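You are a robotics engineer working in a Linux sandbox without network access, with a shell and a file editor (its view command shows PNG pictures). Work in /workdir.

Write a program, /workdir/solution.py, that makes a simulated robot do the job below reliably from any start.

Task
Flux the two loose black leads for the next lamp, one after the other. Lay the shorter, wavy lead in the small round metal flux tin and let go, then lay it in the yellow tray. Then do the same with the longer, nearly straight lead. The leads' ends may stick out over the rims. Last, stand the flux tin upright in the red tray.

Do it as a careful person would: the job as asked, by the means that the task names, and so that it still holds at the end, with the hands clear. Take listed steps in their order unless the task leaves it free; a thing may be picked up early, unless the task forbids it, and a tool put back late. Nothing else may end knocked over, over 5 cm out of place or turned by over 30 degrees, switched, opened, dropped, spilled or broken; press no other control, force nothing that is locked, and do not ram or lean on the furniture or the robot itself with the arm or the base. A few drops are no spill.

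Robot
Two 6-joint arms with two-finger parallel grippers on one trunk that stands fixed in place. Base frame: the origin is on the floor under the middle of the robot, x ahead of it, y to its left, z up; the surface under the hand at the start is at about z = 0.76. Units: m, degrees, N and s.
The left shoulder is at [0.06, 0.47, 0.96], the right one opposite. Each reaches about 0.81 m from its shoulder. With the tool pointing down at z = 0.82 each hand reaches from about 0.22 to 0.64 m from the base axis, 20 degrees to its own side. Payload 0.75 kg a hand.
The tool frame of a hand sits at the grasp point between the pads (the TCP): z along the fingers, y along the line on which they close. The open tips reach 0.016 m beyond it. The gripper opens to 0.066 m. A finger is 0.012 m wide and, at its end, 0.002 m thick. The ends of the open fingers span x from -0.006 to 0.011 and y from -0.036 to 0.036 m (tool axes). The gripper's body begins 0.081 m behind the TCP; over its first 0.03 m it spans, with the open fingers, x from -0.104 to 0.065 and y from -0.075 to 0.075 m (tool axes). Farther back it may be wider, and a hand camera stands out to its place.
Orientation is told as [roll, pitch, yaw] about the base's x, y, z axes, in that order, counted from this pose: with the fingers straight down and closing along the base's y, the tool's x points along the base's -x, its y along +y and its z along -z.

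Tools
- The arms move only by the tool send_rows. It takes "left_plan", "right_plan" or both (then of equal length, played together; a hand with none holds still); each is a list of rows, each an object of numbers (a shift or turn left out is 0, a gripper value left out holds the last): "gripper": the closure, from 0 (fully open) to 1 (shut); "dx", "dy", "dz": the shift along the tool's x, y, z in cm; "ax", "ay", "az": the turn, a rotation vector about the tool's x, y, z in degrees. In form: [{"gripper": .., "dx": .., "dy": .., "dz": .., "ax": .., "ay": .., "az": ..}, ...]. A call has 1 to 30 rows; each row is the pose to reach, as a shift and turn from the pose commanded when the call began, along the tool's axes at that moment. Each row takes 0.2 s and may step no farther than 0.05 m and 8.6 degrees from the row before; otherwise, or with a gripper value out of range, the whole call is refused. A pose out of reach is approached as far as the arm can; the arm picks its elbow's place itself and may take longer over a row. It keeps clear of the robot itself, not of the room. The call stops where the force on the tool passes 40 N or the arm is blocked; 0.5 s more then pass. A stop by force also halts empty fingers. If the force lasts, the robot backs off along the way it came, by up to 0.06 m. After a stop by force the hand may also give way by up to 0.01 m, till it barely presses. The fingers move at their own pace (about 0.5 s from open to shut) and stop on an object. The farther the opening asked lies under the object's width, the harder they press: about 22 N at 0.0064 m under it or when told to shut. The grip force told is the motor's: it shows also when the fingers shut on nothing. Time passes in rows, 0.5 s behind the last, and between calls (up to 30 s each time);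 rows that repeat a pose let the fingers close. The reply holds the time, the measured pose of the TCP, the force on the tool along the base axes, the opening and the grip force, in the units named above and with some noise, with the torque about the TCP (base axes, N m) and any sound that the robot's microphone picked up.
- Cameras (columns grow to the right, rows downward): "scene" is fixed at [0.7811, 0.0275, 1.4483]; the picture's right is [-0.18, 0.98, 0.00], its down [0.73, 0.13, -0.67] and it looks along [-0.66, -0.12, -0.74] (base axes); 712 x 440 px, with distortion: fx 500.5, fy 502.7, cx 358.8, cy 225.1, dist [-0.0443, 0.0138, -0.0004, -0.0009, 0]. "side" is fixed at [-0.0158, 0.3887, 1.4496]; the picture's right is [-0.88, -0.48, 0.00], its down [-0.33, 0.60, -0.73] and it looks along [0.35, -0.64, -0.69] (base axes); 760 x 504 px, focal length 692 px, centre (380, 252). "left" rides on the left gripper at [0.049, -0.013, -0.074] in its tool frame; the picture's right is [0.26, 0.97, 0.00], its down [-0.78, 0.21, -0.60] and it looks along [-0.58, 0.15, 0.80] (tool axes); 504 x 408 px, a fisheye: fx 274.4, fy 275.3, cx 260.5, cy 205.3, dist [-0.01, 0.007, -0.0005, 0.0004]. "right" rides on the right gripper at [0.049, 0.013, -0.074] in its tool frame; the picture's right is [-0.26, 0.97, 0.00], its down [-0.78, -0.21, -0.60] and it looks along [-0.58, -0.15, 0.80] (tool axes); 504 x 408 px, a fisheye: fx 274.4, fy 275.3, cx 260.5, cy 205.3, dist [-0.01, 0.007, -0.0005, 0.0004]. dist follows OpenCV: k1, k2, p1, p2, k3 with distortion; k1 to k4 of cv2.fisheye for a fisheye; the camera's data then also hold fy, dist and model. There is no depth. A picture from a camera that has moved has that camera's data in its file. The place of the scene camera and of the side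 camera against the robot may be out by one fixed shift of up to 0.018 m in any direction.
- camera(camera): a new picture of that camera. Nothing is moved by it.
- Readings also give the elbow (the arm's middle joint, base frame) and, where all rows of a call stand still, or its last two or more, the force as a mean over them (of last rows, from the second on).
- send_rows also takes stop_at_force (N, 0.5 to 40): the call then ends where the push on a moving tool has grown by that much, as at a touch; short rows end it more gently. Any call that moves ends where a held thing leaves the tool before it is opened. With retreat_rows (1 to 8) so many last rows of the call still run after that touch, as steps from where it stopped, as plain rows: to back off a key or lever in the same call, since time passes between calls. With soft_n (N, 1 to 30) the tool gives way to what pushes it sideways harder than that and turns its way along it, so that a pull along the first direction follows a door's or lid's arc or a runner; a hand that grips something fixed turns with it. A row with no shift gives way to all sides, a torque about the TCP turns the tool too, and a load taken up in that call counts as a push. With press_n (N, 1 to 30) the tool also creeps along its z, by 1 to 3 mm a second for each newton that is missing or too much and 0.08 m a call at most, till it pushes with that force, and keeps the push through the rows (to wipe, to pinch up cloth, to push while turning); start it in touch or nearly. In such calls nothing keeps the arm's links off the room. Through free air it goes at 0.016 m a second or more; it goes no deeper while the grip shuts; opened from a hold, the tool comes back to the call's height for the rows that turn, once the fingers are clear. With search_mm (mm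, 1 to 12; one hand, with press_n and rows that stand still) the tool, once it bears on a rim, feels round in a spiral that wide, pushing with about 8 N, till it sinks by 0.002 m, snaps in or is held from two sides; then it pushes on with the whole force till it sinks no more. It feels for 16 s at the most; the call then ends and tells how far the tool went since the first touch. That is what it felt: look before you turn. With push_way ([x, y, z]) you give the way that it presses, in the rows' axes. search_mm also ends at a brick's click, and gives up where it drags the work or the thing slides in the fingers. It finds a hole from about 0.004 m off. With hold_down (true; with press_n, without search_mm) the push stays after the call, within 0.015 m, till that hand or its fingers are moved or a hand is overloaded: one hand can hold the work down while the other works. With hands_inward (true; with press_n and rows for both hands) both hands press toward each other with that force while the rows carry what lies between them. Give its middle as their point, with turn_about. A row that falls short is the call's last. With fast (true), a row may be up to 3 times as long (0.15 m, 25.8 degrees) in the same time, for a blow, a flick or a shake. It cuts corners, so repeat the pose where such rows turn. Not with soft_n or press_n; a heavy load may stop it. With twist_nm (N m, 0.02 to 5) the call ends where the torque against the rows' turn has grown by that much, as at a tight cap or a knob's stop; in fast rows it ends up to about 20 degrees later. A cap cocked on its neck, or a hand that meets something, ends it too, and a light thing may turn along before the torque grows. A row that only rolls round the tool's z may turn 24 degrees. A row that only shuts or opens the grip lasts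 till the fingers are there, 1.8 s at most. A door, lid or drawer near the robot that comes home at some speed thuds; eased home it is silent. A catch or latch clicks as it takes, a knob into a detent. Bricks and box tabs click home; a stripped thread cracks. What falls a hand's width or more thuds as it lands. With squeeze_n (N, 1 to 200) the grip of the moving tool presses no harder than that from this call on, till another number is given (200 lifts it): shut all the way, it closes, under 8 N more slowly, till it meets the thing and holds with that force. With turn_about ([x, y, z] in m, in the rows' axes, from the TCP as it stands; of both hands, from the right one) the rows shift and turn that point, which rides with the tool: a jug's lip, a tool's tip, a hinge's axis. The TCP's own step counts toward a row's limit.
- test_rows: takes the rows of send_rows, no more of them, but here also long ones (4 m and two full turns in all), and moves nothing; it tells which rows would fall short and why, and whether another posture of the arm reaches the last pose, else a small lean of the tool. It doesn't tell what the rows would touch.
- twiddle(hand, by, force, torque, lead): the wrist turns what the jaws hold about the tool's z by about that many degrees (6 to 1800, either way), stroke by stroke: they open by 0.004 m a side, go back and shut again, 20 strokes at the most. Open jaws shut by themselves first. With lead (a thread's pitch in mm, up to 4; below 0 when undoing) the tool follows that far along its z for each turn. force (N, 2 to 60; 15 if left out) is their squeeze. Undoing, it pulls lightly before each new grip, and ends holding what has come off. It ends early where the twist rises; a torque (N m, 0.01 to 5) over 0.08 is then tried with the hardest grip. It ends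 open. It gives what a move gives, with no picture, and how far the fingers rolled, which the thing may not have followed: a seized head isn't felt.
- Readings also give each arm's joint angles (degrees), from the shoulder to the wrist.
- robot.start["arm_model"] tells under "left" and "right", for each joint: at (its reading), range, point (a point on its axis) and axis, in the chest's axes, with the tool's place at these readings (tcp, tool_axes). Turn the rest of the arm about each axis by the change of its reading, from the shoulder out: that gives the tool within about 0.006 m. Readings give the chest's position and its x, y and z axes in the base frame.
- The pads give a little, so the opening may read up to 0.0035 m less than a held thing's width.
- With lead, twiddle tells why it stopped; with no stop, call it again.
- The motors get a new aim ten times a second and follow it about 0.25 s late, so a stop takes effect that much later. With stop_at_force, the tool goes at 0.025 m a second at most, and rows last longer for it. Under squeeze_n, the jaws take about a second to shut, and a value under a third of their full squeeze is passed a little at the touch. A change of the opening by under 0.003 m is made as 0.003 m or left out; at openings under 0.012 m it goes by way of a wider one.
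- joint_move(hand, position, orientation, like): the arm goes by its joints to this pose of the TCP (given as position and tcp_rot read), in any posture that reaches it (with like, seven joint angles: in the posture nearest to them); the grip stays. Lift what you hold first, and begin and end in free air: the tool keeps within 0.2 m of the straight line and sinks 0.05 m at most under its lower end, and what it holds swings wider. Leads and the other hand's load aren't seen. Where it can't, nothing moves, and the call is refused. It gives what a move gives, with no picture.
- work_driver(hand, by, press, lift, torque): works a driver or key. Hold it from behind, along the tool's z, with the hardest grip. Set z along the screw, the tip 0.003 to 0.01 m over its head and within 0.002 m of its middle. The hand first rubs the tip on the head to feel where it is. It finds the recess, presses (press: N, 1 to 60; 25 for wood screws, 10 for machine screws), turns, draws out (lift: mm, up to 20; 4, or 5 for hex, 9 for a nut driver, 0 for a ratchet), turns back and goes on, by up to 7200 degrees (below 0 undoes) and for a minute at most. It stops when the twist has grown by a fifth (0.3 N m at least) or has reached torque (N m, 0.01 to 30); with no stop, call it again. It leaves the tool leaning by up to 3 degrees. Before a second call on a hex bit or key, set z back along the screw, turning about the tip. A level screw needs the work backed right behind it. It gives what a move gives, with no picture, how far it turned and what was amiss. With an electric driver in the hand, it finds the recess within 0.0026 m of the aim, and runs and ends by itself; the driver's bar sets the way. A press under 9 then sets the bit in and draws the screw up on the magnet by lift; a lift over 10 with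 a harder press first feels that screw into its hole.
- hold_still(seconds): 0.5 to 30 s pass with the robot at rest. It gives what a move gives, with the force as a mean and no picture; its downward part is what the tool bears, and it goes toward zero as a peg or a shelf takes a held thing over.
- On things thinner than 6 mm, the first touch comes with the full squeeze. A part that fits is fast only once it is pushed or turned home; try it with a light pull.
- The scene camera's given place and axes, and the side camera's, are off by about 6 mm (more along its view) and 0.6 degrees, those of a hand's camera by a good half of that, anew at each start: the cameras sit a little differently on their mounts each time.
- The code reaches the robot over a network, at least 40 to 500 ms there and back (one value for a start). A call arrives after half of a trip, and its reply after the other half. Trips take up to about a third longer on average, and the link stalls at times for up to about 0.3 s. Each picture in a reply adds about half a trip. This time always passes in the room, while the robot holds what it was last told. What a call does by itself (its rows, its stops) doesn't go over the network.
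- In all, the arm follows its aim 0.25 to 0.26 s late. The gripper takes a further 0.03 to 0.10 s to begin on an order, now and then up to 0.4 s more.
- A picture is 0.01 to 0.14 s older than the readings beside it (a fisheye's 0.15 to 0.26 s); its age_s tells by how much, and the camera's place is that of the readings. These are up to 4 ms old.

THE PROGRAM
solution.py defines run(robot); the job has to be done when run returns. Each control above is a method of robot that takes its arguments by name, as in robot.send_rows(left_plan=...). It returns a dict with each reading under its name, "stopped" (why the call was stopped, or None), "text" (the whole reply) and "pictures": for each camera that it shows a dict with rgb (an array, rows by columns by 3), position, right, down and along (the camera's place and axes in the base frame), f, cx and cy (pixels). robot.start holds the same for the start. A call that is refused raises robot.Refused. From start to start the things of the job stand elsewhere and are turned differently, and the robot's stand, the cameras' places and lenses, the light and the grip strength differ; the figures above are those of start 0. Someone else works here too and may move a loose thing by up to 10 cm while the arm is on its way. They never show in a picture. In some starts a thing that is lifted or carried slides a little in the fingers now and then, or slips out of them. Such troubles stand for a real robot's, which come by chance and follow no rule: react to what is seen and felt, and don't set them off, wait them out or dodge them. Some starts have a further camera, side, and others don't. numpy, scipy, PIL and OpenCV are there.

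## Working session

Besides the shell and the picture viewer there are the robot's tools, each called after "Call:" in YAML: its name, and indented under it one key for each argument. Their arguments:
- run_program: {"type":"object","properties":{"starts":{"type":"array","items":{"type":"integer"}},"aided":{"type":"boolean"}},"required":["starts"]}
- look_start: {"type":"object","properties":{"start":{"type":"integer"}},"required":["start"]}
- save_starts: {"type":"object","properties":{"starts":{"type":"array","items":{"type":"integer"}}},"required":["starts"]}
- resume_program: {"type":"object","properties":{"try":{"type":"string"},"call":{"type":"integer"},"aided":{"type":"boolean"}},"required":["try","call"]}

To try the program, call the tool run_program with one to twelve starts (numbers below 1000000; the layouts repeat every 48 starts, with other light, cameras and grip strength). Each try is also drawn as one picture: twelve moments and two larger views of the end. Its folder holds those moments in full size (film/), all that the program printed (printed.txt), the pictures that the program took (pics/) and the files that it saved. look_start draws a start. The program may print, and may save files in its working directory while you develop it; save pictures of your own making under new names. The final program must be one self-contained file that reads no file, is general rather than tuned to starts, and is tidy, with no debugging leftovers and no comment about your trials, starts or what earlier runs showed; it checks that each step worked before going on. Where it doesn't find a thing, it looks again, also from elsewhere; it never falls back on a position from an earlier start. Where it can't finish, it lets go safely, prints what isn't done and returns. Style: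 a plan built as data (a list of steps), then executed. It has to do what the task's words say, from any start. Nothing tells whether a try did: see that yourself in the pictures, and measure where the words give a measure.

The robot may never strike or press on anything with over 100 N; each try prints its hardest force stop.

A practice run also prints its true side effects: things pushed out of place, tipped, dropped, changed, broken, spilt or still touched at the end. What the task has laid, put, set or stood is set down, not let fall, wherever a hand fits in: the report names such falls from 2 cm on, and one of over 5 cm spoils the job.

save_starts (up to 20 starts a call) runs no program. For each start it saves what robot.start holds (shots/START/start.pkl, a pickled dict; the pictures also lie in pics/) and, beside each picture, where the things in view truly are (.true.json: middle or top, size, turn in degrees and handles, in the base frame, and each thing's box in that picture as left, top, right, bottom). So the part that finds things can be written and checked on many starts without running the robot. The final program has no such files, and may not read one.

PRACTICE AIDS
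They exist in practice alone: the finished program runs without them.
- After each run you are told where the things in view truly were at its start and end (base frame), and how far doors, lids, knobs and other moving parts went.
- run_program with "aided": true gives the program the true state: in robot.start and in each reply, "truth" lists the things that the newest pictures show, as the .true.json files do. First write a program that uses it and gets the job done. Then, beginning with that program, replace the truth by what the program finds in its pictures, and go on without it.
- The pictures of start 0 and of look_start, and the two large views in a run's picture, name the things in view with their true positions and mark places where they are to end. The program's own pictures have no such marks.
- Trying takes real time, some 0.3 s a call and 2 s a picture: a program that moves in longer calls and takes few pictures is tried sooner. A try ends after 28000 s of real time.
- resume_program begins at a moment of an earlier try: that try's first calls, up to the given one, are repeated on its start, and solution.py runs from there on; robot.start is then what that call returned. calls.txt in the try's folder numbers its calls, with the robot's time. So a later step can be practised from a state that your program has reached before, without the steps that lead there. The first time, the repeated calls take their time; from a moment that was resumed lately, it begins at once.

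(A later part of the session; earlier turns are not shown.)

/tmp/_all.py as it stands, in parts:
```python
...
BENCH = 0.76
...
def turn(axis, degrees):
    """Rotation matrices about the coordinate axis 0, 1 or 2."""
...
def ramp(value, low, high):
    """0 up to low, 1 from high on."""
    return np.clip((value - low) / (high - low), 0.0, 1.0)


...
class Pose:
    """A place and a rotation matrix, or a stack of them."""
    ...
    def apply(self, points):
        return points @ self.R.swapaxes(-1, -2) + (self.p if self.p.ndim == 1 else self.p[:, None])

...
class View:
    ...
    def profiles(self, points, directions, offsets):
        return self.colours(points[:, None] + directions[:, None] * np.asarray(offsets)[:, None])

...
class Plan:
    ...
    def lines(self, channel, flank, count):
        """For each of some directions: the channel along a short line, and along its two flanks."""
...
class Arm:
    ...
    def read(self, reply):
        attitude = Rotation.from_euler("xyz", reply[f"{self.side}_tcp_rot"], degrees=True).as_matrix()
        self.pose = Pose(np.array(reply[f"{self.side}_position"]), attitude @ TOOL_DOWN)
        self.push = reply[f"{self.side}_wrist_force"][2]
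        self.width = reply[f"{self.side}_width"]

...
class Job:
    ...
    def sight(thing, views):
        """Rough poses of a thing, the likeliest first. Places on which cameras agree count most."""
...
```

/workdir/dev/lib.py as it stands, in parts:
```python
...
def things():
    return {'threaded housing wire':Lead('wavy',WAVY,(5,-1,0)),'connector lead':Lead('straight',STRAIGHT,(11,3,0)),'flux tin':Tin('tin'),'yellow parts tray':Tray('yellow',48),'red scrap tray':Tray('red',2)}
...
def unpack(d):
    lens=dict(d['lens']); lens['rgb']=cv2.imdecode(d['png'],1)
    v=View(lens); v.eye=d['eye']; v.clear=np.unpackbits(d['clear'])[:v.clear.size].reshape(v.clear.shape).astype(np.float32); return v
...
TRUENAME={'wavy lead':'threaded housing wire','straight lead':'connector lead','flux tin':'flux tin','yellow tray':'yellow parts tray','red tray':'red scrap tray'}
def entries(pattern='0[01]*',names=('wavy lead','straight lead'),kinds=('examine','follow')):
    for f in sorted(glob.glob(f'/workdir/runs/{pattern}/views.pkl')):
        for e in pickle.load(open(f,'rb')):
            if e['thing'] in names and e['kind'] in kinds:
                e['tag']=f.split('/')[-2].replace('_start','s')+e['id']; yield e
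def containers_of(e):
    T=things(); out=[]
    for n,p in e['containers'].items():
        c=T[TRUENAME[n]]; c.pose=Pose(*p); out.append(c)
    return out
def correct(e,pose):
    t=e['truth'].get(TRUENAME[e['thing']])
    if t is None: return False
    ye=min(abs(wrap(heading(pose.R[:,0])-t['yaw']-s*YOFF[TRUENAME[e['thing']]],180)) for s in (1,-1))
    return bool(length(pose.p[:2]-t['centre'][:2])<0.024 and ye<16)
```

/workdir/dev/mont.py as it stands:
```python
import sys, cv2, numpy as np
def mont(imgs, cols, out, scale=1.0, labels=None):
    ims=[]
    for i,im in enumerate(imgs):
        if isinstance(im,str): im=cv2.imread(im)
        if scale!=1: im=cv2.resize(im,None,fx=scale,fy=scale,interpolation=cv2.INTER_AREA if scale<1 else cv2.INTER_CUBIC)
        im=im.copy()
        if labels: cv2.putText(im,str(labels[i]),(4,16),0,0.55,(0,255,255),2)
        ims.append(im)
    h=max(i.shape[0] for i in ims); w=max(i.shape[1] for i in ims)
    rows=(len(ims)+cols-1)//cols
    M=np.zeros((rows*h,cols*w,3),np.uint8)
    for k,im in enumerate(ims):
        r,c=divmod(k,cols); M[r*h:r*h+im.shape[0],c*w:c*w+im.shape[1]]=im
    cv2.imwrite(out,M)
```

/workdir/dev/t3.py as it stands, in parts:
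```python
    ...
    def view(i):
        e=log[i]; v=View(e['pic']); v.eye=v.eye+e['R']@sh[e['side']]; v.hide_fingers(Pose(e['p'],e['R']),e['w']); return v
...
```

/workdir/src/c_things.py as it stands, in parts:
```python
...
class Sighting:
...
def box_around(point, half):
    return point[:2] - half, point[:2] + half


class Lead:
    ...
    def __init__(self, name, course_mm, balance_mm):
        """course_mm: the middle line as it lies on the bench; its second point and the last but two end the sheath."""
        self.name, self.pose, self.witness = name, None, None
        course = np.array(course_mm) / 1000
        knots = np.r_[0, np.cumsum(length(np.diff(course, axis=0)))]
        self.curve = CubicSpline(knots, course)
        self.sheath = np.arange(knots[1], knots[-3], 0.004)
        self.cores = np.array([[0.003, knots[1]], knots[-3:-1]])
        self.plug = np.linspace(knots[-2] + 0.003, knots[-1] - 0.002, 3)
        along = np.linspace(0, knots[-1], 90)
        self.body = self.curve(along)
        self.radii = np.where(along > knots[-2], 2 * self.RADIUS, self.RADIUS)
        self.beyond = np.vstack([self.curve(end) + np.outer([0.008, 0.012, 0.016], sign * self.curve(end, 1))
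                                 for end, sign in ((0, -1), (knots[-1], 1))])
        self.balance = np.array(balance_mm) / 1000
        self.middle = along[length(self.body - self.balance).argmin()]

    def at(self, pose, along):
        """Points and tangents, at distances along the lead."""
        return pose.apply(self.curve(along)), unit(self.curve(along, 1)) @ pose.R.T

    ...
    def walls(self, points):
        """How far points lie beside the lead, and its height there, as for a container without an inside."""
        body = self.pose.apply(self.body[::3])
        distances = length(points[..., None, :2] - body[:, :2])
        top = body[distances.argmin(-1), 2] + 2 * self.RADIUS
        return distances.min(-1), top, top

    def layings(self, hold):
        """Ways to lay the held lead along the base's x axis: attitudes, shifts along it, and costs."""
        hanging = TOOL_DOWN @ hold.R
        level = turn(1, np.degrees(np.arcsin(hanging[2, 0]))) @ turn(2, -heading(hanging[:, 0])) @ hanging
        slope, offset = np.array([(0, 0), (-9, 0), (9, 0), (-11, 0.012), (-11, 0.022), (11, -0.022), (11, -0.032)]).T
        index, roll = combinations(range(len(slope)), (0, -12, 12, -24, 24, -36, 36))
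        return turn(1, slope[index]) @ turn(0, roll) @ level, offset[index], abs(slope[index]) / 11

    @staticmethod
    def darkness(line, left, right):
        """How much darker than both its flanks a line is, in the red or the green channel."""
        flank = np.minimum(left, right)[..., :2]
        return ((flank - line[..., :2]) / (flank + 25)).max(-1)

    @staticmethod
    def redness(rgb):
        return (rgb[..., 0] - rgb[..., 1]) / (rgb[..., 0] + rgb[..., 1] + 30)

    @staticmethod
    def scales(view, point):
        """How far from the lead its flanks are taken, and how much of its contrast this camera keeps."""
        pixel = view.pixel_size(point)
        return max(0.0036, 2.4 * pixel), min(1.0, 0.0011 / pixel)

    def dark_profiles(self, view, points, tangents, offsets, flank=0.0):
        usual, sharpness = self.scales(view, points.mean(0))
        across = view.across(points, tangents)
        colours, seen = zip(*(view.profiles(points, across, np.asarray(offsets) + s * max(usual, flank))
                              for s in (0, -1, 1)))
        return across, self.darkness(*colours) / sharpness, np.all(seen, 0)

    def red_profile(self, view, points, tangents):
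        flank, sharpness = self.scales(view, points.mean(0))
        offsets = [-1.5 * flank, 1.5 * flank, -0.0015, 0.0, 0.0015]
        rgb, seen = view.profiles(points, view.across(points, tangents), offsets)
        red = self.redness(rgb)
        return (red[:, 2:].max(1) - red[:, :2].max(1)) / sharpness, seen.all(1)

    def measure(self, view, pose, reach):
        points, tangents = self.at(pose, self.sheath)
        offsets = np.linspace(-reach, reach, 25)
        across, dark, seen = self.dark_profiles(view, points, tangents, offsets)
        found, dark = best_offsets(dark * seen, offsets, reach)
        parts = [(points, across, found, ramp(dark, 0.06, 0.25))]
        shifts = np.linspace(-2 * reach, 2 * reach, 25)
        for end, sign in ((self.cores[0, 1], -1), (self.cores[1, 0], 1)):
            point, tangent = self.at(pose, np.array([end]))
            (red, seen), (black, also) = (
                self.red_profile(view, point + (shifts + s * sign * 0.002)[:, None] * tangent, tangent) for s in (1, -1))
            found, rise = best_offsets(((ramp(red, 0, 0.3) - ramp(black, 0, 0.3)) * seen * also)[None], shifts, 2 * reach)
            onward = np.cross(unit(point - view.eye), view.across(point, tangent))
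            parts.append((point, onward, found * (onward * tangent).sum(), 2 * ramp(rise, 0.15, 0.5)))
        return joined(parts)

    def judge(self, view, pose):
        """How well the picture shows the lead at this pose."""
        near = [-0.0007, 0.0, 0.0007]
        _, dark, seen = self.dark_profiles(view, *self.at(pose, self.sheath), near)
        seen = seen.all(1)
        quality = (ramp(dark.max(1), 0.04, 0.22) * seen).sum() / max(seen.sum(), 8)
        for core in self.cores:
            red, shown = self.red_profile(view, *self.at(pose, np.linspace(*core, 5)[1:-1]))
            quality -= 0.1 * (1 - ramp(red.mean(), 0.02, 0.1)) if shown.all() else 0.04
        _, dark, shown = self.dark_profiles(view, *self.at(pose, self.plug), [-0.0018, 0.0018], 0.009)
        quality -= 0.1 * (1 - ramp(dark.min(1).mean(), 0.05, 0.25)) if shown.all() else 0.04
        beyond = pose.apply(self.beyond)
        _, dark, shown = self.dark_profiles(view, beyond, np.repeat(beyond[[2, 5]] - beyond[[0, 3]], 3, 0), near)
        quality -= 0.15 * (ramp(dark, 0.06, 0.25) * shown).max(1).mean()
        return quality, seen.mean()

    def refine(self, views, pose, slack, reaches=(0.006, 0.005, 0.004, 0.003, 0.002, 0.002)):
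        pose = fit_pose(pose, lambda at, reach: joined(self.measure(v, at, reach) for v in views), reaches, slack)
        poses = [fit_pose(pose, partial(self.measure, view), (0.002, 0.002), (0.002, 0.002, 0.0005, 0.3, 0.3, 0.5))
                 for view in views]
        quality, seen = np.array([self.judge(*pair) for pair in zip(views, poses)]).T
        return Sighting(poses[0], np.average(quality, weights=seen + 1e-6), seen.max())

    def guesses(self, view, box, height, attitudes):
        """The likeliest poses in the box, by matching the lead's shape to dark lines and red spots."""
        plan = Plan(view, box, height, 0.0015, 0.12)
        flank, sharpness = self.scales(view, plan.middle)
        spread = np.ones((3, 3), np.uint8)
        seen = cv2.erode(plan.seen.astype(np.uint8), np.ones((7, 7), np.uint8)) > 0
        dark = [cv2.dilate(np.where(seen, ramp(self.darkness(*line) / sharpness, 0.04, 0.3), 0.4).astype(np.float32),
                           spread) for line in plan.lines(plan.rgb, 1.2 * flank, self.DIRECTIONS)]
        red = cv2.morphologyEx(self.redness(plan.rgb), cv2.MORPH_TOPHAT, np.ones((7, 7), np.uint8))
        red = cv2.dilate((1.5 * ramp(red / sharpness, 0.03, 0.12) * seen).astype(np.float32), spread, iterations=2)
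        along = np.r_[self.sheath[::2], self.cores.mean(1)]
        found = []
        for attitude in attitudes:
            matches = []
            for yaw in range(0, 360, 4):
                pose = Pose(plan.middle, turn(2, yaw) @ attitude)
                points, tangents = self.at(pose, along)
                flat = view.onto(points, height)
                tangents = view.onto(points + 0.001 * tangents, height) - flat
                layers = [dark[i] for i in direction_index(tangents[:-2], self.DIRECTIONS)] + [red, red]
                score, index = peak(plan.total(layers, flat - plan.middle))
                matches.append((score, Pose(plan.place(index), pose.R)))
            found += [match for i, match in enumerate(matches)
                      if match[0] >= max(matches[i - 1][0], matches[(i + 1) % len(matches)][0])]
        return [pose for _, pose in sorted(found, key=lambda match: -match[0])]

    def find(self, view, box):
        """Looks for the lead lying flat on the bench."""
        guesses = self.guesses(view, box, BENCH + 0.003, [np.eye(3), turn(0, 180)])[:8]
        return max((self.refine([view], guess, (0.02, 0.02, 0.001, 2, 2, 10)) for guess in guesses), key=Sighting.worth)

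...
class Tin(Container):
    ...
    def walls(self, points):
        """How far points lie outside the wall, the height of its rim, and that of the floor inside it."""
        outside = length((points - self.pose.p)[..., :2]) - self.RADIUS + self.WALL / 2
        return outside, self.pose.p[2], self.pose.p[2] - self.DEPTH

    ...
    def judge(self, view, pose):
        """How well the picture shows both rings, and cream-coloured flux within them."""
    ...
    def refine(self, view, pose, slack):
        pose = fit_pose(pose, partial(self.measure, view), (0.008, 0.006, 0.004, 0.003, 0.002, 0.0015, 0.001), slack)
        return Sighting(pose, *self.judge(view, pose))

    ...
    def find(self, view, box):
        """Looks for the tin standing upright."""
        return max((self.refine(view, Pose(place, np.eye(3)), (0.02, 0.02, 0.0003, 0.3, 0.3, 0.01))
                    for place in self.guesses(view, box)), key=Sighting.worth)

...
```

View /workdir/dev/m.png

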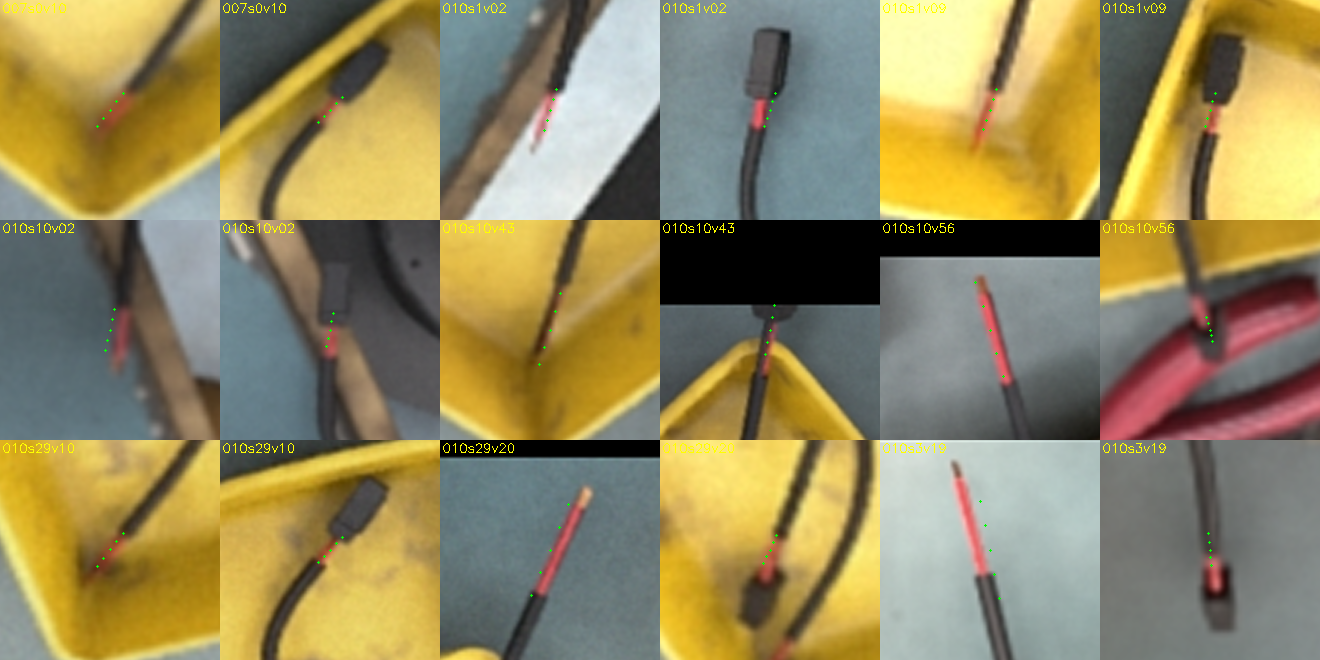

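```bash
cd /workdir && python - <<'EOF'
import re
p='src/c_things.py'; s=open(p).read()
a=s.index("    @staticmethod\n    def darkness"); b=s.index("    @staticmethod\n    def redness")
s=s[:a]+'''    @staticmethod
    def darkness(line, flank):
        return (flank - line) / (flank + 25)

'''+s[b:]
a=s.index("    def dark_profiles"); b=s.index("    def red_profile")
s=s[:a]+'''    def dark_profiles(self, view, points, tangents, offsets):
        """Directions across the lead; how much darker a line is than both flanks, and than one; what is in sight."""
        flank, sharpness = self.scales(view, points.mean(0))
        across = view.across(points, tangents)
        colours, seen = zip(*(view.profiles(points, across, np.asarray(offsets) + s * flank) for s in (0, -1, 1)))
        line, *flanks = np.max(colours, -1)
        return across, *(self.darkness(line, side) / sharpness for side in np.sort(flanks, 0)), np.all(seen, 0)

'''+s[b:]
s=s.replace("offsets = [-1.5 * flank, 1.5 * flank, -0.0015, 0.0, 0.0015]","offsets = [-1.6 * flank, 1.6 * flank, -0.0026, -0.0013, 0.0, 0.0013, 0.0026]")
s=s.replace("across, dark, seen = self.dark_profiles(view, points, tangents, offsets)\n        found","across, dark, _, seen = self.dark_profiles(view, points, tangents, offsets)\n        found")
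a=s.index("    def judge(self, view, pose):\n        \"\"\"How well the picture shows the lead"); b=s.index("    def refine(self, views")
s=s[:a]+'''    def judge(self, view, pose):
        """How well the picture shows the sheath, red cores at both its ends, and no more sheath beyond."""
        near = [-0.0007, 0.0, 0.0007]
        _, line, edge, seen = self.dark_profiles(view, *self.at(pose, self.sheath), near)
        seen = seen.all(1)
        sheath = np.maximum(ramp(line, 0.04, 0.22), 0.6 * ramp(edge, 0.2, 0.4)).max(1)
        quality = (sheath * seen).sum() / max(seen.sum(), 8)
        for core in self.cores:
            red, shown = self.red_profile(view, *self.at(pose, np.linspace(core[0] - 0.002, core[1] + 0.002, 7)))
            missing = 1 - ramp(np.sort(red)[-3:].mean(), 0.03, 0.11) if shown.all() else 0.3
            quality -= 0.22 * missing * self.scales(view, pose.p)[1]
        beyond = pose.apply(self.beyond)
        _, line, _, shown = self.dark_profiles(view, beyond, np.repeat(beyond[[2, 5]] - beyond[[0, 3]], 3, 0), near)
        return quality - 0.15 * (ramp(line, 0.06, 0.25) * shown).max(1).mean(), seen.mean()

'''+s[b:]
s=s.replace("        self.plug = np.linspace(knots[-2] + 0.003, knots[-1] - 0.002, 3)\n","")
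s=s.replace('''        dark = [cv2.dilate(np.where(seen, ramp(self.darkness(*line) / sharpness, 0.04, 0.3), 0.4).astype(np.float32),
                           spread) for line in plan.lines(plan.rgb, 1.2 * flank, self.DIRECTIONS)]
''','''        dark = [ramp(self.darkness(line, np.minimum(left, right)) / sharpness, 0.04, 0.3)
                for line, left, right in plan.lines(plan.rgb.max(-1), 1.2 * flank, self.DIRECTIONS)]
        dark = [cv2.dilate(np.where(seen, layer, 0.4).astype(np.float32), spread) for layer in dark]
''')
open(p,'w').write(s)
EOF
cd dev && cat > t13.py <<'EOF'
from lib import *
T=things()
part=int(sys.argv[1])
for n,e in enumerate(entries(kinds=('examine',))):
    if n%2!=part: continue
    th=T[TRUENAME[e['thing']]]; th.pose=Pose(*e['before']); views=[unpack(v) for v in e['views']]; cs=containers_of(e)
    box=box_around(th.pose.p,0.06); flat=th.find(views[0],box)
    attitudes=[turn(1,pitch)@turn(0,roll) for pitch in (0,-18,18) for roll in range(0,360,45)]
    guesses=th.guesses(views[0],box,BENCH+0.02,attitudes)[:24]+[flat.pose,th.pose]
    free=max((th.refine(views,g,(0.02,0.02,0.01,15,15,15)) for g in guesses),key=Sighting.worth)
    pts=free.pose.apply(th.body); low=pts[:,2]-th.radii
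    out=np.array([c.walls(pts)[0] for c in cs]); k=out.min(1).argmin(); o,rim,floor=cs[k].walls(pts)
    rimgap=(low[abs(o)<0.0025].min(initial=1)-rim)*1000; ground=(low-np.where(o<0,floor,BENCH)).min()*1000
    rpy=Rotation.from_matrix(free.pose.R).as_euler('xyz',degrees=True)
    print(f"{e['tag']:10s} {e['thing'][0]} flat {int(correct(e,flat.pose))} q{flat.quality:.2f} s{flat.seen:.1f} | free {int(correct(e,free.pose))} q{free.quality:.2f} s{free.seen:.1f} z{free.pose.p[2]*1000-760:3.0f} r{rpy[0]:4.0f} p{rpy[1]:3.0f} {cs[k].name[:3]} o{o.min()*1000:3.0f} rim{min(rimgap,99):3.0f} gr{ground:3.0f}",flush=True)
EOF
(python t13.py 0 > /tmp/a.txt & python t13.py 1 > /tmp/b.txt; wait); cat /tmp/a.txt /tmp/b.txt | sort
```

```text
007s0v03   w flat 1 q1.00 s1.0 | free 1 q1.00 s1.0 z  1 r  -3 p -3 red o 16 rim 99 gr -4
007s0v06   w flat 1 q0.38 s1.0 | free 1 q0.91 s1.0 z 19 r  40 p 19 tin o-23 rim -8 gr -3
007s0v10   w flat 1 q0.97 s1.0 | free 1 q0.97 s1.0 z  8 r  -3 p -4 yel o-47 rim 99 gr -1
007s0v11   s flat 1 q1.00 s1.0 | free 1 q1.00 s1.0 z -5 r  -3 p  6 red o 72 rim 99 gr-17
007s0v14   s flat 1 q0.71 s1.0 | free 1 q0.93 s1.0 z 19 r -68 p -5 tin o-28 rim-11 gr  5
007s0v15   s flat 1 q0.99 s1.0 | free 1 q0.98 s1.0 z 17 r 146 p -4 tin o-26 rim -7 gr  8
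007s0v18   s flat 1 q0.99 s1.0 | free 1 q0.98 s1.0 z 16 r -21 p 12 yel o-48 rim-31 gr -6
010s0v02   w flat 1 q0.97 s1.0 | free 1 q1.00 s1.0 z -2 r  10 p  2 red o 23 rim 99 gr -6
010s0v03   w flat 1 q1.00 s1.0 | free 1 q1.00 s1.0 z -1 r -10 p -4 red o 25 rim 99 gr -5
010s0v05   w flat 1 q1.00 s1.0 | free 1 q1.00 s1.0 z -1 r  -8 p -3 red o 25 rim 99 gr -5
010s0v08   w flat 1 q0.38 s1.0 | free 1 q0.91 s1.0 z 21 r  45 p 19 tin o-22 rim -7 gr -1
010s0v11   w flat 1 q0.44 s1.0 | free 1 q0.90 s1.0 z 19 r  32 p 16 tin o-28 rim -7 gr  1
010s0v14   w flat 1 q0.69 s1.0 | free 1 q0.98 s1.0 z  5 r  22 p  9 yel o-48 rim 99 gr -7
010s0v15   s flat 1 q1.00 s1.0 | free 1 q1.00 s1.0 z -5 r  -3 p  6 red o 77 rim 99 gr-17
010s0v18   s flat 1 q0.89 s1.0 | free 1 q0.96 s1.0 z 20 r -97 p -7 tin o-27 rim-11 gr  5
010s0v19   s flat 1 q0.98 s1.0 | free 1 q0.96 s1.0 z 17 r  98 p -1 tin o-30 rim -6 gr  9
010s0v22   s flat 1 q0.62 s1.0 | free 1 q0.93 s1.0 z 30 r -90 p  5 yel o-47 rim -5 gr 20
010s0v27   w flat 1 q0.98 s1.0 | free 1 q0.99 s1.0 z  7 r  20 p  3 yel o-45 rim 99 gr -3
010s0v28   s flat 0 q0.71 s1.0 | free 1 q0.91 s1.0 z 27 r  72 p  5 yel o-48 rim -5 gr 12
010s10v02  w flat 1 q0.89 s1.0 | free 1 q0.95 s1.0 z -4 r  16 p -1 tin o101 rim 99 gr-11
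010s10v03  w flat 1 q0.85 s1.0 | free 1 q0.75 s1.0 z -3 r   2 p -3 tin o109 rim 99 gr -8
010s10v04  w flat 1 q0.82 s1.0 | free 1 q0.90 s1.0 z -2 r  91 p  7 tin o112 rim 99 gr-16
010s10v05  w flat 1 q0.77 s1.0 | free 1 q0.71 s1.0 z -2 r   3 p -2 tin o108 rim 99 gr -7
010s10v06  w flat 1 q0.92 s1.0 | free 1 q0.77 s1.0 z -3 r   3 p -3 tin o109 rim 99 gr -9
010s10v07  w flat 0 q0.69 s0.4 | free 0 q0.91 s0.8 z-14 r -73 p-23 tin o 65 rim 99 gr-43
010s10v08  w flat 0 q0.35 s0.7 | free 0 q0.87 s1.0 z  9 r  81 p-12 tin o 52 rim 99 gr-11
010s10v11  w flat 0 q0.23 s1.0 | free 0 q0.85 s1.0 z 20 r -83 p-20 tin o-28 rim -9 gr -6
010s10v13  w flat 0 q0.13 s1.0 | free 0 q0.77 s1.0 z 20 r  92 p 21 tin o-29 rim -6 gr -7
010s10v14  w flat 0 q0.13 s1.0 | free 0 q0.78 s1.0 z 21 r  92 p 19 tin o-29 rim -6 gr -4
010s10v16  w flat 0 q0.36 s1.0 | free 0 q0.71 s1.0 z 21 r  85 p 15 tin o-29 rim -8 gr  2
010s10v17  w flat 1 q0.79 s1.0 | free 1 q0.77 s1.0 z -2 r -16 p -6 tin o100 rim 99 gr -9
010s10v18  w flat 0 q0.40 s0.8 | free 0 q0.85 s1.0 z 13 r -72 p-15 tin o-27 rim-17 gr -7
010s10v19  w flat 0 q0.37 s1.0 | free 0 q0.75 s1.0 z 21 r  85 p 16 tin o-30 rim -8 gr -1
010s10v20  w flat 0 q0.64 s0.4 | free 0 q0.71 s0.8 z-17 r-107 p  2 tin o 93 rim 99 gr-35
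010s10v21  w flat 0 q0.61 s0.4 | free 0 q0.66 s0.8 z -1 r  96 p 21 tin o106 rim 99 gr-28
010s10v22  w flat 0 q0.63 s0.3 | free 0 q0.70 s1.0 z  1 r  96 p  5 tin o150 rim 99 gr-13
010s10v23  w flat 0 q0.46 s1.0 | free 0 q0.46 s1.0 z -1 r 129 p  8 yel o 74 rim 99 gr-17
010s10v24  w flat 0 q0.59 s0.4 | free 0 q0.66 s1.0 z 13 r 128 p -5 yel o149 rim 99 gr -1
010s10v26  w flat 0 q0.28 s0.4 | free 0 q0.42 s0.5 z 16 r -50 p 16 yel o190 rim 99 gr -8
010s10v27  w flat 1 q0.76 s1.0 | free 1 q0.74 s1.0 z -2 r   1 p -3 tin o 93 rim 99 gr -8
010s10v28  w flat 0 q0.43 s0.8 | free 0 q0.83 s1.0 z 15 r -72 p-29 tin o-28 rim-18 gr-20
010s10v29  w flat 0 q0.36 s1.0 | free 0 q0.78 s1.0 z 19 r  85 p 20 tin o-29 rim -7 gr -6
010s10v31  w flat 0 q0.33 s1.0 | free 0 q0.70 s1.0 z 21 r -79 p-19 tin o-25 rim -8 gr -4
010s10v32  w flat 1 q0.76 s1.0 | free 1 q0.90 s1.0 z -4 r  92 p  6 tin o105 rim 99 gr-17
010s10v33  w flat 0 q0.49 s1.0 | free 0 q0.82 s1.0 z 13 r-100 p -0 tin o-26 rim-27 gr-12
010s10v34  w flat 0 q0.25 s1.0 | free 0 q0.76 s1.0 z 22 r -80 p-22 tin o-26 rim -6 gr -7
010s10v35  w flat 0 q0.25 s0.9 | free 0 q0.73 s1.0 z 20 r -79 p-21 tin o-26 rim -8 gr -7
010s10v38  w flat 0 q0.57 s0.4 | free 0 q0.72 s1.0 z 11 r -68 p-19 yel o-48 rim-12 gr-17
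010s10v39  s flat 0 q0.83 s0.6 | free 0 q0.59 s0.8 z  1 r 179 p  0 red o -3 rim-29 gr -5
010s10v40  s flat 0 q0.48 s0.7 | free 0 q0.21 s0.8 z 15 r  93 p 10 yel o-13 rim -4 gr -8
010s10v42  s flat 0 q0.43 s1.0 | free 0 q0.26 s1.0 z 23 r -87 p -1 red o  2 rim-10 gr 17
010s10v43  s flat 1 q0.70 s1.0 | free 1 q0.90 s1.0 z 11 r-101 p -9 yel o-48 rim-29 gr -4
010s10v46  s flat 1 q0.79 s1.0 | free 1 q0.98 s1.0 z 17 r 109 p -3 tin o-26 rim -5 gr  7
010s10v49  s flat 0 q0.77 s1.0 | free 1 q1.00 s1.0 z 23 r 102 p -0 yel o-48 rim -7 gr 16
010s10v55  w flat 0 q0.76 s0.4 | free 0 q0.83 s0.8 z 43 r-122 p-19 yel o-47 rim 16 gr 17
010s10v56  s flat 0 q0.58 s1.0 | free 1 q0.86 s1.0 z 22 r 104 p -2 yel o-47 rim -7 gr 13
010s1v02   w flat 1 q0.96 s1.0 | free 1 q0.98 s1.0 z  0 r   7 p  3 yel o 36 rim 99 gr -4
010s1v05   w flat 1 q0.62 s1.0 | free 1 q0.98 s1.0 z 18 r  34 p 21 tin o-20 rim-11 gr -5
010s1v09   w flat 1 q1.00 s1.0 | free 1 q1.00 s1.0 z  4 r -11 p -3 yel o-47 rim 99 gr -4
010s1v10   s flat 1 q0.98 s1.0 | free 1 q1.00 s1.0 z -2 r   1 p  0 red o 82 rim 99 gr -6
010s1v13   s flat 1 q0.94 s1.0 | free 1 q0.99 s1.0 z 15 r 105 p -3 tin o-25 rim -8 gr  4
010s1v16   s flat 1 q0.75 s1.0 | free 1 q0.98 s1.0 z 29 r  75 p -2 yel o-48 rim -3 gr 20
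010s1v21   w flat 1 q0.94 s1.0 | free 1 q0.96 s1.0 z  4 r  -2 p -4 yel o-48 rim 99 gr -4
010s1v22   s flat 1 q0.89 s1.0 | free 1 q0.98 s1.0 z 28 r 116 p  2 yel o-47 rim -3 gr 18
010s29v02  w flat 1 q0.93 s1.0 | free 1 q0.84 s1.0 z -1 r -12 p -6 yel o 57 rim 99 gr -7
010s29v03  w flat 1 q0.99 s1.0 | free 1 q1.00 s1.0 z  3 r  -9 p -0 yel o 54 rim 99 gr -3
010s29v06  w flat 1 q0.63 s1.0 | free 1 q0.96 s1.0 z 21 r  28 p 14 tin o-30 rim -6 gr  6
010s29v10  w flat 1 q1.00 s1.0 | free 1 q1.00 s1.0 z  6 r  -4 p -3 yel o-48 rim 99 gr -2
010s29v11  s flat 1 q1.00 s1.0 | free 1 q1.00 s1.0 z -6 r 163 p  4 tin o135 rim 99 gr-18
010s29v13  s flat 1 q1.00 s1.0 | free 1 q0.99 s1.0 z 15 r -35 p-11 tin o-19 rim -8 gr -2
010s29v16  s flat 1 q0.67 s1.0 | free 1 q0.97 s1.0 z 16 r  89 p  2 tin o-28 rim -6 gr  6
010s29v17  s flat 1 q0.83 s1.0 | free 1 q0.99 s1.0 z 20 r 101 p -1 tin o-27 rim -2 gr 12
010s29v20  s flat 1 q0.98 s1.0 | free 1 q0.98 s1.0 z 25 r -64 p-11 yel o-48 rim  1 gr  6
010s29v25  w flat 1 q0.98 s0.5 | free 1 q0.99 s1.0 z  4 r  -3 p  2 yel o-48 rim 99 gr -4
010s29v26  s flat 1 q0.98 s1.0 | free 1 q0.98 s1.0 z 25 r -72 p-11 yel o-48 rim  1 gr  7
010s2v02   w flat 1 q1.00 s1.0 | free 1 q1.00 s1.0 z  0 r   0 p  1 yel o 17 rim 99 gr -3
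010s2v03   w flat 1 q1.00 s1.0 | free 1 q1.00 s1.0 z  2 r  -5 p -3 yel o 13 rim 99 gr -3
010s2v06   w flat 0 q0.35 s1.0 | free 1 q0.88 s1.0 z 27 r  45 p 17 tin o-25 rim -3 gr  7
010s2v10   w flat 1 q0.91 s1.0 | free 1 q0.99 s1.0 z  9 r  20 p  2 yel o-48 rim 99 gr -1
010s2v11   s flat 1 q0.93 s1.0 | free 1 q0.97 s1.0 z -6 r-178 p  3 red o 70 rim 99 gr-15
010s2v14   s flat 1 q0.61 s1.0 | free 1 q0.92 s1.0 z 19 r  79 p  0 tin o-30 rim -4 gr 11
010s2v15   s flat 1 q0.99 s1.0 | free 1 q1.00 s1.0 z 21 r 107 p -4 tin o-29 rim -2 gr  9
010s2v18   s flat 1 q0.71 s1.0 | free 1 q1.00 s1.0 z 27 r  91 p -1 yel o-47 rim -2 gr 19
010s2v23   w flat 1 q0.72 s1.0 | free 1 q0.99 s1.0 z  7 r  18 p  3 yel o-48 rim 99 gr -2
010s2v24   s flat 0 q0.71 s1.0 | free 1 q0.97 s1.0 z 27 r  92 p  0 yel o-48 rim -2 gr 19
010s3v02   w flat 1 q0.96 s1.0 | free 1 q0.99 s1.0 z -6 r  -0 p  2 tin o 14 rim 99 gr-11
010s3v05   w flat 1 q0.51 s1.0 | free 1 q0.93 s1.0 z 17 r  32 p 19 tin o-26 rim-12 gr -4
010s3v09   w flat 0 q0.56 s0.6 | free 1 q0.85 s1.0 z 10 r  82 p 14 yel o-48 rim -4 gr-11
010s3v10   s flat 1 q1.00 s1.0 | free 1 q1.00 s1.0 z  2 r   2 p  5 red o 52 rim 99 gr -8
010s3v12   s flat 1 q0.53 s1.0 | free 1 q0.89 s1.0 z 14 r 120 p  1 tin o -8 rim -8 gr  5
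010s3v13   s flat 1 q0.53 s1.0 | free 1 q0.87 s1.0 z 16 r  75 p  1 tin o-10 rim -7 gr  7
010s3v19   s flat 1 q0.93 s1.0 | free 1 q0.98 s1.0 z 15 r  98 p  3 tin o -2 rim -7 gr  3
010s3v21   s flat 1 q0.92 s1.0 | free 1 q0.96 s1.0 z 14 r  94 p -2 tin o -2 rim -8 gr  5
010s3v23   s flat 1 q0.70 s1.0 | free 1 q0.95 s1.0 z 14 r  97 p  4 tin o  1 rim -8 gr -1
010s3v28   s flat 1 q0.98 s1.0 | free 1 q0.97 s1.0 z 17 r  85 p -0 tin o  0 rim -4 gr 10
010s3v30   s flat 1 q1.00 s1.0 | free 1 q0.99 s1.0 z 17 r 114 p  1 tin o  0 rim -4 gr  8
```

```bash
cd /workdir/dev && cat > t13.py <<'EOF'
from lib import *
T=things()
part=int(sys.argv[1])
def gaps(th,pose,cs):
    pts=pose.apply(th.body); low=pts[:,2]-th.radii
    out=np.array([c.walls(pts)[0] for c in cs]); k=out.min(1).argmin(); o,rim,floor=cs[k].walls(pts)
    return cs[k].name[:3],o.min()*1000,min(99,(low[abs(o)<0.0025].min(initial=1)-rim)*1000),(low-np.where(o<0,floor,BENCH)).min()*1000
for n,e in enumerate(entries(kinds=('examine',))):
    if n%2!=part or not correct(e,Pose(*e['after'])): continue
    th=T[TRUENAME[e['thing']]]; th.pose=Pose(*e['before']); views=[unpack(v) for v in e['views']]; cs=containers_of(e)
    box=box_around(th.pose.p,0.06); flat=th.find(views[0],box)
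    attitudes=[turn(1,pitch)@turn(0,roll) for pitch in (0,-18,18) for roll in range(0,360,45)]
    guesses=th.guesses(views[0],box,BENCH+0.02,attitudes)[:24]+[flat.pose,th.pose]
    free=max((th.refine(views,g,(0.02,0.02,0.01,15,15,15)) for g in guesses),key=Sighting.worth)
    line=f"{e['tag']:10s} {e['thing'][0]} q{free.quality:.2f} z{free.pose.p[2]*1000-760:3.0f} %s o%3.0f rim%3.0f gr%3.0f"%gaps(th,free.pose,cs)
    for v in views:
        m=th.refine([v],free.pose,(0.02,0.02,0.02,0.5,0.5,2),(0.004,0.003,0.003,0.002))
        line+=f" | q{m.quality:.2f} z{m.pose.p[2]*1000-760:3.0f} rim%3.0f gr%3.0f"%gaps(th,m.pose,cs)[2:]
    print(line,flush=True)
EOF
(python t13.py 0 > /tmp/a.txt & python t13.py 1 > /tmp/b.txt; wait); cat /tmp/a.txt /tmp/b.txt | awk '{k=$0; sub(/^.{24}/,"",k); print substr(k,1,3), $0}' | sort -k1,1 -k3,3 -k2,2 | cut -c5-
```

```text
007s0v11   s q1.00 z -5 red o 72 rim 99 gr-17 | q1.00 z -3 rim 99 gr-15 | q1.00 z -5 rim 99 gr-16
010s0v15   s q1.00 z -5 red o 77 rim 99 gr-17 | q1.00 z -4 rim 99 gr-16 | q1.00 z -5 rim 99 gr-17
010s1v10   s q1.00 z -2 red o 82 rim 99 gr -6 | q1.00 z -3 rim 99 gr -7 | q1.00 z -4 rim 99 gr -8
010s2v11   s q0.97 z -6 red o 70 rim 99 gr-15 | q0.93 z -5 rim 99 gr-14 | q1.00 z -4 rim 99 gr-13
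010s3v10   s q1.00 z  2 red o 52 rim 99 gr -8 | q1.00 z  4 rim 99 gr -6 | q1.00 z  1 rim 99 gr -8
007s0v03   w q1.00 z  1 red o 16 rim 99 gr -4 | q1.00 z  1 rim 99 gr -4 | q1.00 z  2 rim 99 gr -3
010s0v02   w q1.00 z -2 red o 23 rim 99 gr -6 | q1.00 z -3 rim 99 gr -7 | q1.00 z -0 rim 99 gr -5
010s0v03   w q1.00 z -1 red o 25 rim 99 gr -5 | q1.00 z -1 rim 99 gr -5 | q1.00 z  1 rim 99 gr -3
010s0v05   w q1.00 z -1 red o 25 rim 99 gr -5 | q1.00 z -1 rim 99 gr -5 | q1.00 z  0 rim 99 gr -4
007s0v14   s q0.93 z 19 tin o-28 rim-11 gr  5 | q0.92 z 16 rim-14 gr  2 | q0.95 z 19 rim-11 gr  5
007s0v15   s q0.98 z 17 tin o-26 rim -7 gr  8 | q0.98 z 13 rim-11 gr  4 | q0.97 z 16 rim -8 gr  7
010s0v18   s q0.96 z 20 tin o-27 rim-11 gr  5 | q0.96 z 17 rim-13 gr  3 | q0.97 z 20 rim-11 gr  6
010s0v19   s q0.96 z 17 tin o-30 rim -6 gr  9 | q0.98 z 15 rim -8 gr  7 | q0.97 z 17 rim -7 gr  9
010s1v13   s q0.99 z 15 tin o-25 rim -8 gr  4 | q0.97 z 19 rim -4 gr  8 | q1.00 z 18 rim -5 gr  7
010s2v14   s q0.92 z 19 tin o-30 rim -4 gr 11 | q0.89 z 17 rim -6 gr 10 | q0.96 z 18 rim -5 gr 10
010s2v15   s q1.00 z 21 tin o-29 rim -2 gr  9 | q1.00 z 19 rim -4 gr  8 | q1.00 z 21 rim -1 gr 10
010s3v12   s q0.89 z 14 tin o -8 rim -8 gr  5 | q0.83 z 14 rim -9 gr  5 | q0.93 z 11 rim-11 gr  3
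010s3v13   s q0.87 z 16 tin o-10 rim -7 gr  7 | q0.89 z 16 rim -7 gr  7 | q0.84 z 13 rim -9 gr  5
010s3v19   s q0.98 z 15 tin o -2 rim -7 gr  3 | q0.98 z 15 rim -7 gr  3 | q0.99 z 13 rim -9 gr  1
010s3v21   s q0.96 z 14 tin o -2 rim -8 gr  5 | q0.95 z 14 rim -8 gr  5 | q0.96 z 11 rim-10 gr  3
010s3v23   s q0.95 z 14 tin o  1 rim -8 gr -1 | q0.91 z 14 rim -8 gr -1 | q0.99 z 11 rim-10 gr -3
010s3v28   s q0.97 z 17 tin o  0 rim -4 gr 10 | q1.00 z 14 rim -7 gr  7 | q0.93 z 17 rim -4 gr 10
010s3v30   s q0.99 z 17 tin o  0 rim -4 gr  8 | q1.00 z 14 rim -7 gr  5 | q1.00 z 17 rim -4 gr  8
007s0v06   w q0.91 z 19 tin o-23 rim -8 gr -3 | q0.92 z 18 rim -9 gr -4 | q0.91 z 20 rim -8 gr -2
010s0v08   w q0.91 z 21 tin o-22 rim -7 gr -1 | q0.92 z 18 rim-11 gr -4 | q0.93 z 20 rim -9 gr -2
010s0v11   w q0.90 z 19 tin o-28 rim -7 gr  1 | q0.91 z 18 rim -9 gr  0 | q0.89 z 19 rim -9 gr  1
010s1v05   w q0.98 z 18 tin o-20 rim-11 gr -5 | q0.98 z 21 rim -9 gr -3 | q1.00 z 20 rim -8 gr -3
010s2v06   w q0.88 z 27 tin o-25 rim -3 gr  7 | q0.86 z 26 rim -4 gr  6 | q0.87 z 26 rim -4 gr  7
010s3v02   w q0.99 z -6 tin o 14 rim 99 gr-11 | q0.98 z -6 rim 99 gr-11 | q1.00 z -7 rim 99 gr-11
010s3v05   w q0.93 z 17 tin o-26 rim-12 gr -4 | q0.89 z 17 rim-12 gr -5 | q0.97 z 19 rim-10 gr -3
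010s10v46  s q0.98 z 17 tin o-26 rim -5 gr  7 | q1.00 z 17 rim -5 gr  7 | q0.96 z 17 rim -5 gr  7
010s29v11  s q1.00 z -6 tin o135 rim 99 gr-18 | q1.00 z -4 rim 99 gr-16 | q1.00 z -6 rim 99 gr-19
010s29v13  s q0.99 z 15 tin o-19 rim -8 gr -2 | q1.00 z 16 rim -7 gr -1 | q0.99 z 15 rim -8 gr -2
010s29v16  s q0.97 z 16 tin o-28 rim -6 gr  6 | q0.98 z 16 rim -6 gr  6 | q0.95 z 16 rim -6 gr  6
010s29v17  s q0.99 z 20 tin o-27 rim -2 gr 12 | q1.00 z 19 rim -3 gr 11 | q0.98 z 20 rim -2 gr 12
010s10v02  w q0.95 z -4 tin o101 rim 99 gr-11 | q0.88 z -0 rim 99 gr -7 | q0.92 z  2 rim 99 gr -5
010s10v03  w q0.75 z -3 tin o109 rim 99 gr -8 | q0.86 z -2 rim 99 gr -7 | q0.65 z -3 rim 99 gr -9
010s10v04  w q0.90 z -2 tin o112 rim 99 gr-16 | q0.85 z -1 rim 99 gr-14 | q0.91 z -5 rim 99 gr-18
010s10v05  w q0.71 z -2 tin o108 rim 99 gr -7 | q0.77 z -1 rim 99 gr -5 | q0.64 z -3 rim 99 gr -8
010s10v06  w q0.77 z -3 tin o109 rim 99 gr -9 | q0.88 z -2 rim 99 gr -7 | q0.65 z -4 rim 99 gr-10
010s29v06  w q0.96 z 21 tin o-30 rim -6 gr  6 | q0.92 z 24 rim -2 gr  9 | q0.95 z 24 rim -2 gr  9
007s0v18   s q0.98 z 16 yel o-48 rim-31 gr -6 | q0.99 z 12 rim-36 gr-11 | q0.98 z 17 rim-30 gr -5
010s0v22   s q0.93 z 30 yel o-47 rim -5 gr 20 | q0.92 z 30 rim -5 gr 19 | q0.95 z 31 rim -4 gr 20
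010s0v28   s q0.91 z 27 yel o-48 rim -5 gr 12 | q0.92 z 29 rim -3 gr 14 | q0.89 z 27 rim -4 gr 12
010s1v16   s q0.98 z 29 yel o-48 rim -3 gr 20 | q0.97 z 26 rim -6 gr 17 | q1.00 z 28 rim -4 gr 19
010s1v22   s q0.98 z 28 yel o-47 rim -3 gr 18 | q0.98 z 27 rim -4 gr 17 | q1.00 z 28 rim -2 gr 18
010s2v18   s q1.00 z 27 yel o-47 rim -2 gr 19 | q0.99 z 26 rim -3 gr 18 | q0.99 z 27 rim -1 gr 19
010s2v24   s q0.97 z 27 yel o-48 rim -2 gr 19 | q0.97 z 30 rim  0 gr 22 | q0.97 z 27 rim -2 gr 19
007s0v10   w q0.97 z  8 yel o-47 rim 99 gr -1 | q0.97 z  7 rim 99 gr -1 | q0.96 z  8 rim 99 gr  0
010s0v14   w q0.98 z  5 yel o-48 rim 99 gr -7 | q0.98 z  5 rim 99 gr -7 | q0.95 z  7 rim 99 gr -5
010s0v27   w q0.99 z  7 yel o-45 rim 99 gr -3 | q0.99 z  5 rim 99 gr -4 | q0.99 z  6 rim-24 gr -4
010s1v02   w q0.98 z  0 yel o 36 rim 99 gr -4 | q0.96 z -3 rim 99 gr -6 | q0.99 z -1 rim 99 gr -5
010s1v09   w q1.00 z  4 yel o-47 rim 99 gr -4 | q1.00 z  3 rim 99 gr -4 | q1.00 z  4 rim 99 gr -4
010s1v21   w q0.96 z  4 yel o-48 rim 99 gr -4 | q0.95 z  7 rim 99 gr -2 | q0.96 z  4 rim 99 gr -5
010s2v02   w q1.00 z  0 yel o 17 rim 99 gr -3 | q1.00 z  1 rim 99 gr -3 | q0.99 z  3 rim 99 gr -1
010s2v03   w q1.00 z  2 yel o 13 rim 99 gr -3 | q1.00 z  2 rim 99 gr -2 | q1.00 z  5 rim 99 gr  0
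010s2v10   w q0.99 z  9 yel o-48 rim 99 gr -1 | q1.00 z  9 rim 99 gr -0 | q0.99 z  8 rim 99 gr -2
010s2v23   w q0.99 z  7 yel o-48 rim 99 gr -2 | q1.00 z  7 rim 99 gr -2 | q0.98 z  8 rim 99 gr -1
010s3v09   w q0.85 z 10 yel o-48 rim -4 gr-11 | q0.86 z 12 rim -3 gr -9 | q0.92 z 10 rim -4 gr-11
010s10v43  s q0.90 z 11 yel o-48 rim-29 gr -4 | q0.87 z 13 rim-26 gr -1 | q0.92 z 14 rim-25 gr -0
010s10v49  s q1.00 z 23 yel o-48 rim -7 gr 16 | q1.00 z 23 rim -7 gr 16 | q1.00 z 23 rim -7 gr 15
010s10v56  s q0.86 z 22 yel o-47 rim -7 gr 13 | q0.84 z 18 rim-11 gr  9 | q0.95 z 23 rim -7 gr 14
010s29v20  s q0.98 z 25 yel o-48 rim  1 gr  6 | q0.99 z 21 rim -3 gr  3 | q0.98 z 24 rim  0 gr  5
010s29v26  s q0.98 z 25 yel o-48 rim  1 gr  7 | q0.99 z 25 rim  1 gr  7 | q0.96 z 23 rim -0 gr  5
010s29v02  w q0.84 z -1 yel o 57 rim 99 gr -7 | q0.93 z  0 rim 99 gr -6 | q0.75 z -1 rim 99 gr -8
010s29v03  w q1.00 z  3 yel o 54 rim 99 gr -3 | q0.99 z  4 rim 99 gr -2 | q0.97 z  6 rim 99 gr -0
010s29v10  w q1.00 z  6 yel o-48 rim 99 gr -2 | q1.00 z  6 rim 99 gr -1 | q1.00 z  8 rim 99 gr  1
010s29v25  w q0.99 z  4 yel o-48 rim 99 gr -4 | q0.98 z  5 rim 99 gr -4 | q0.98 z  5 rim 99 gr -4
```

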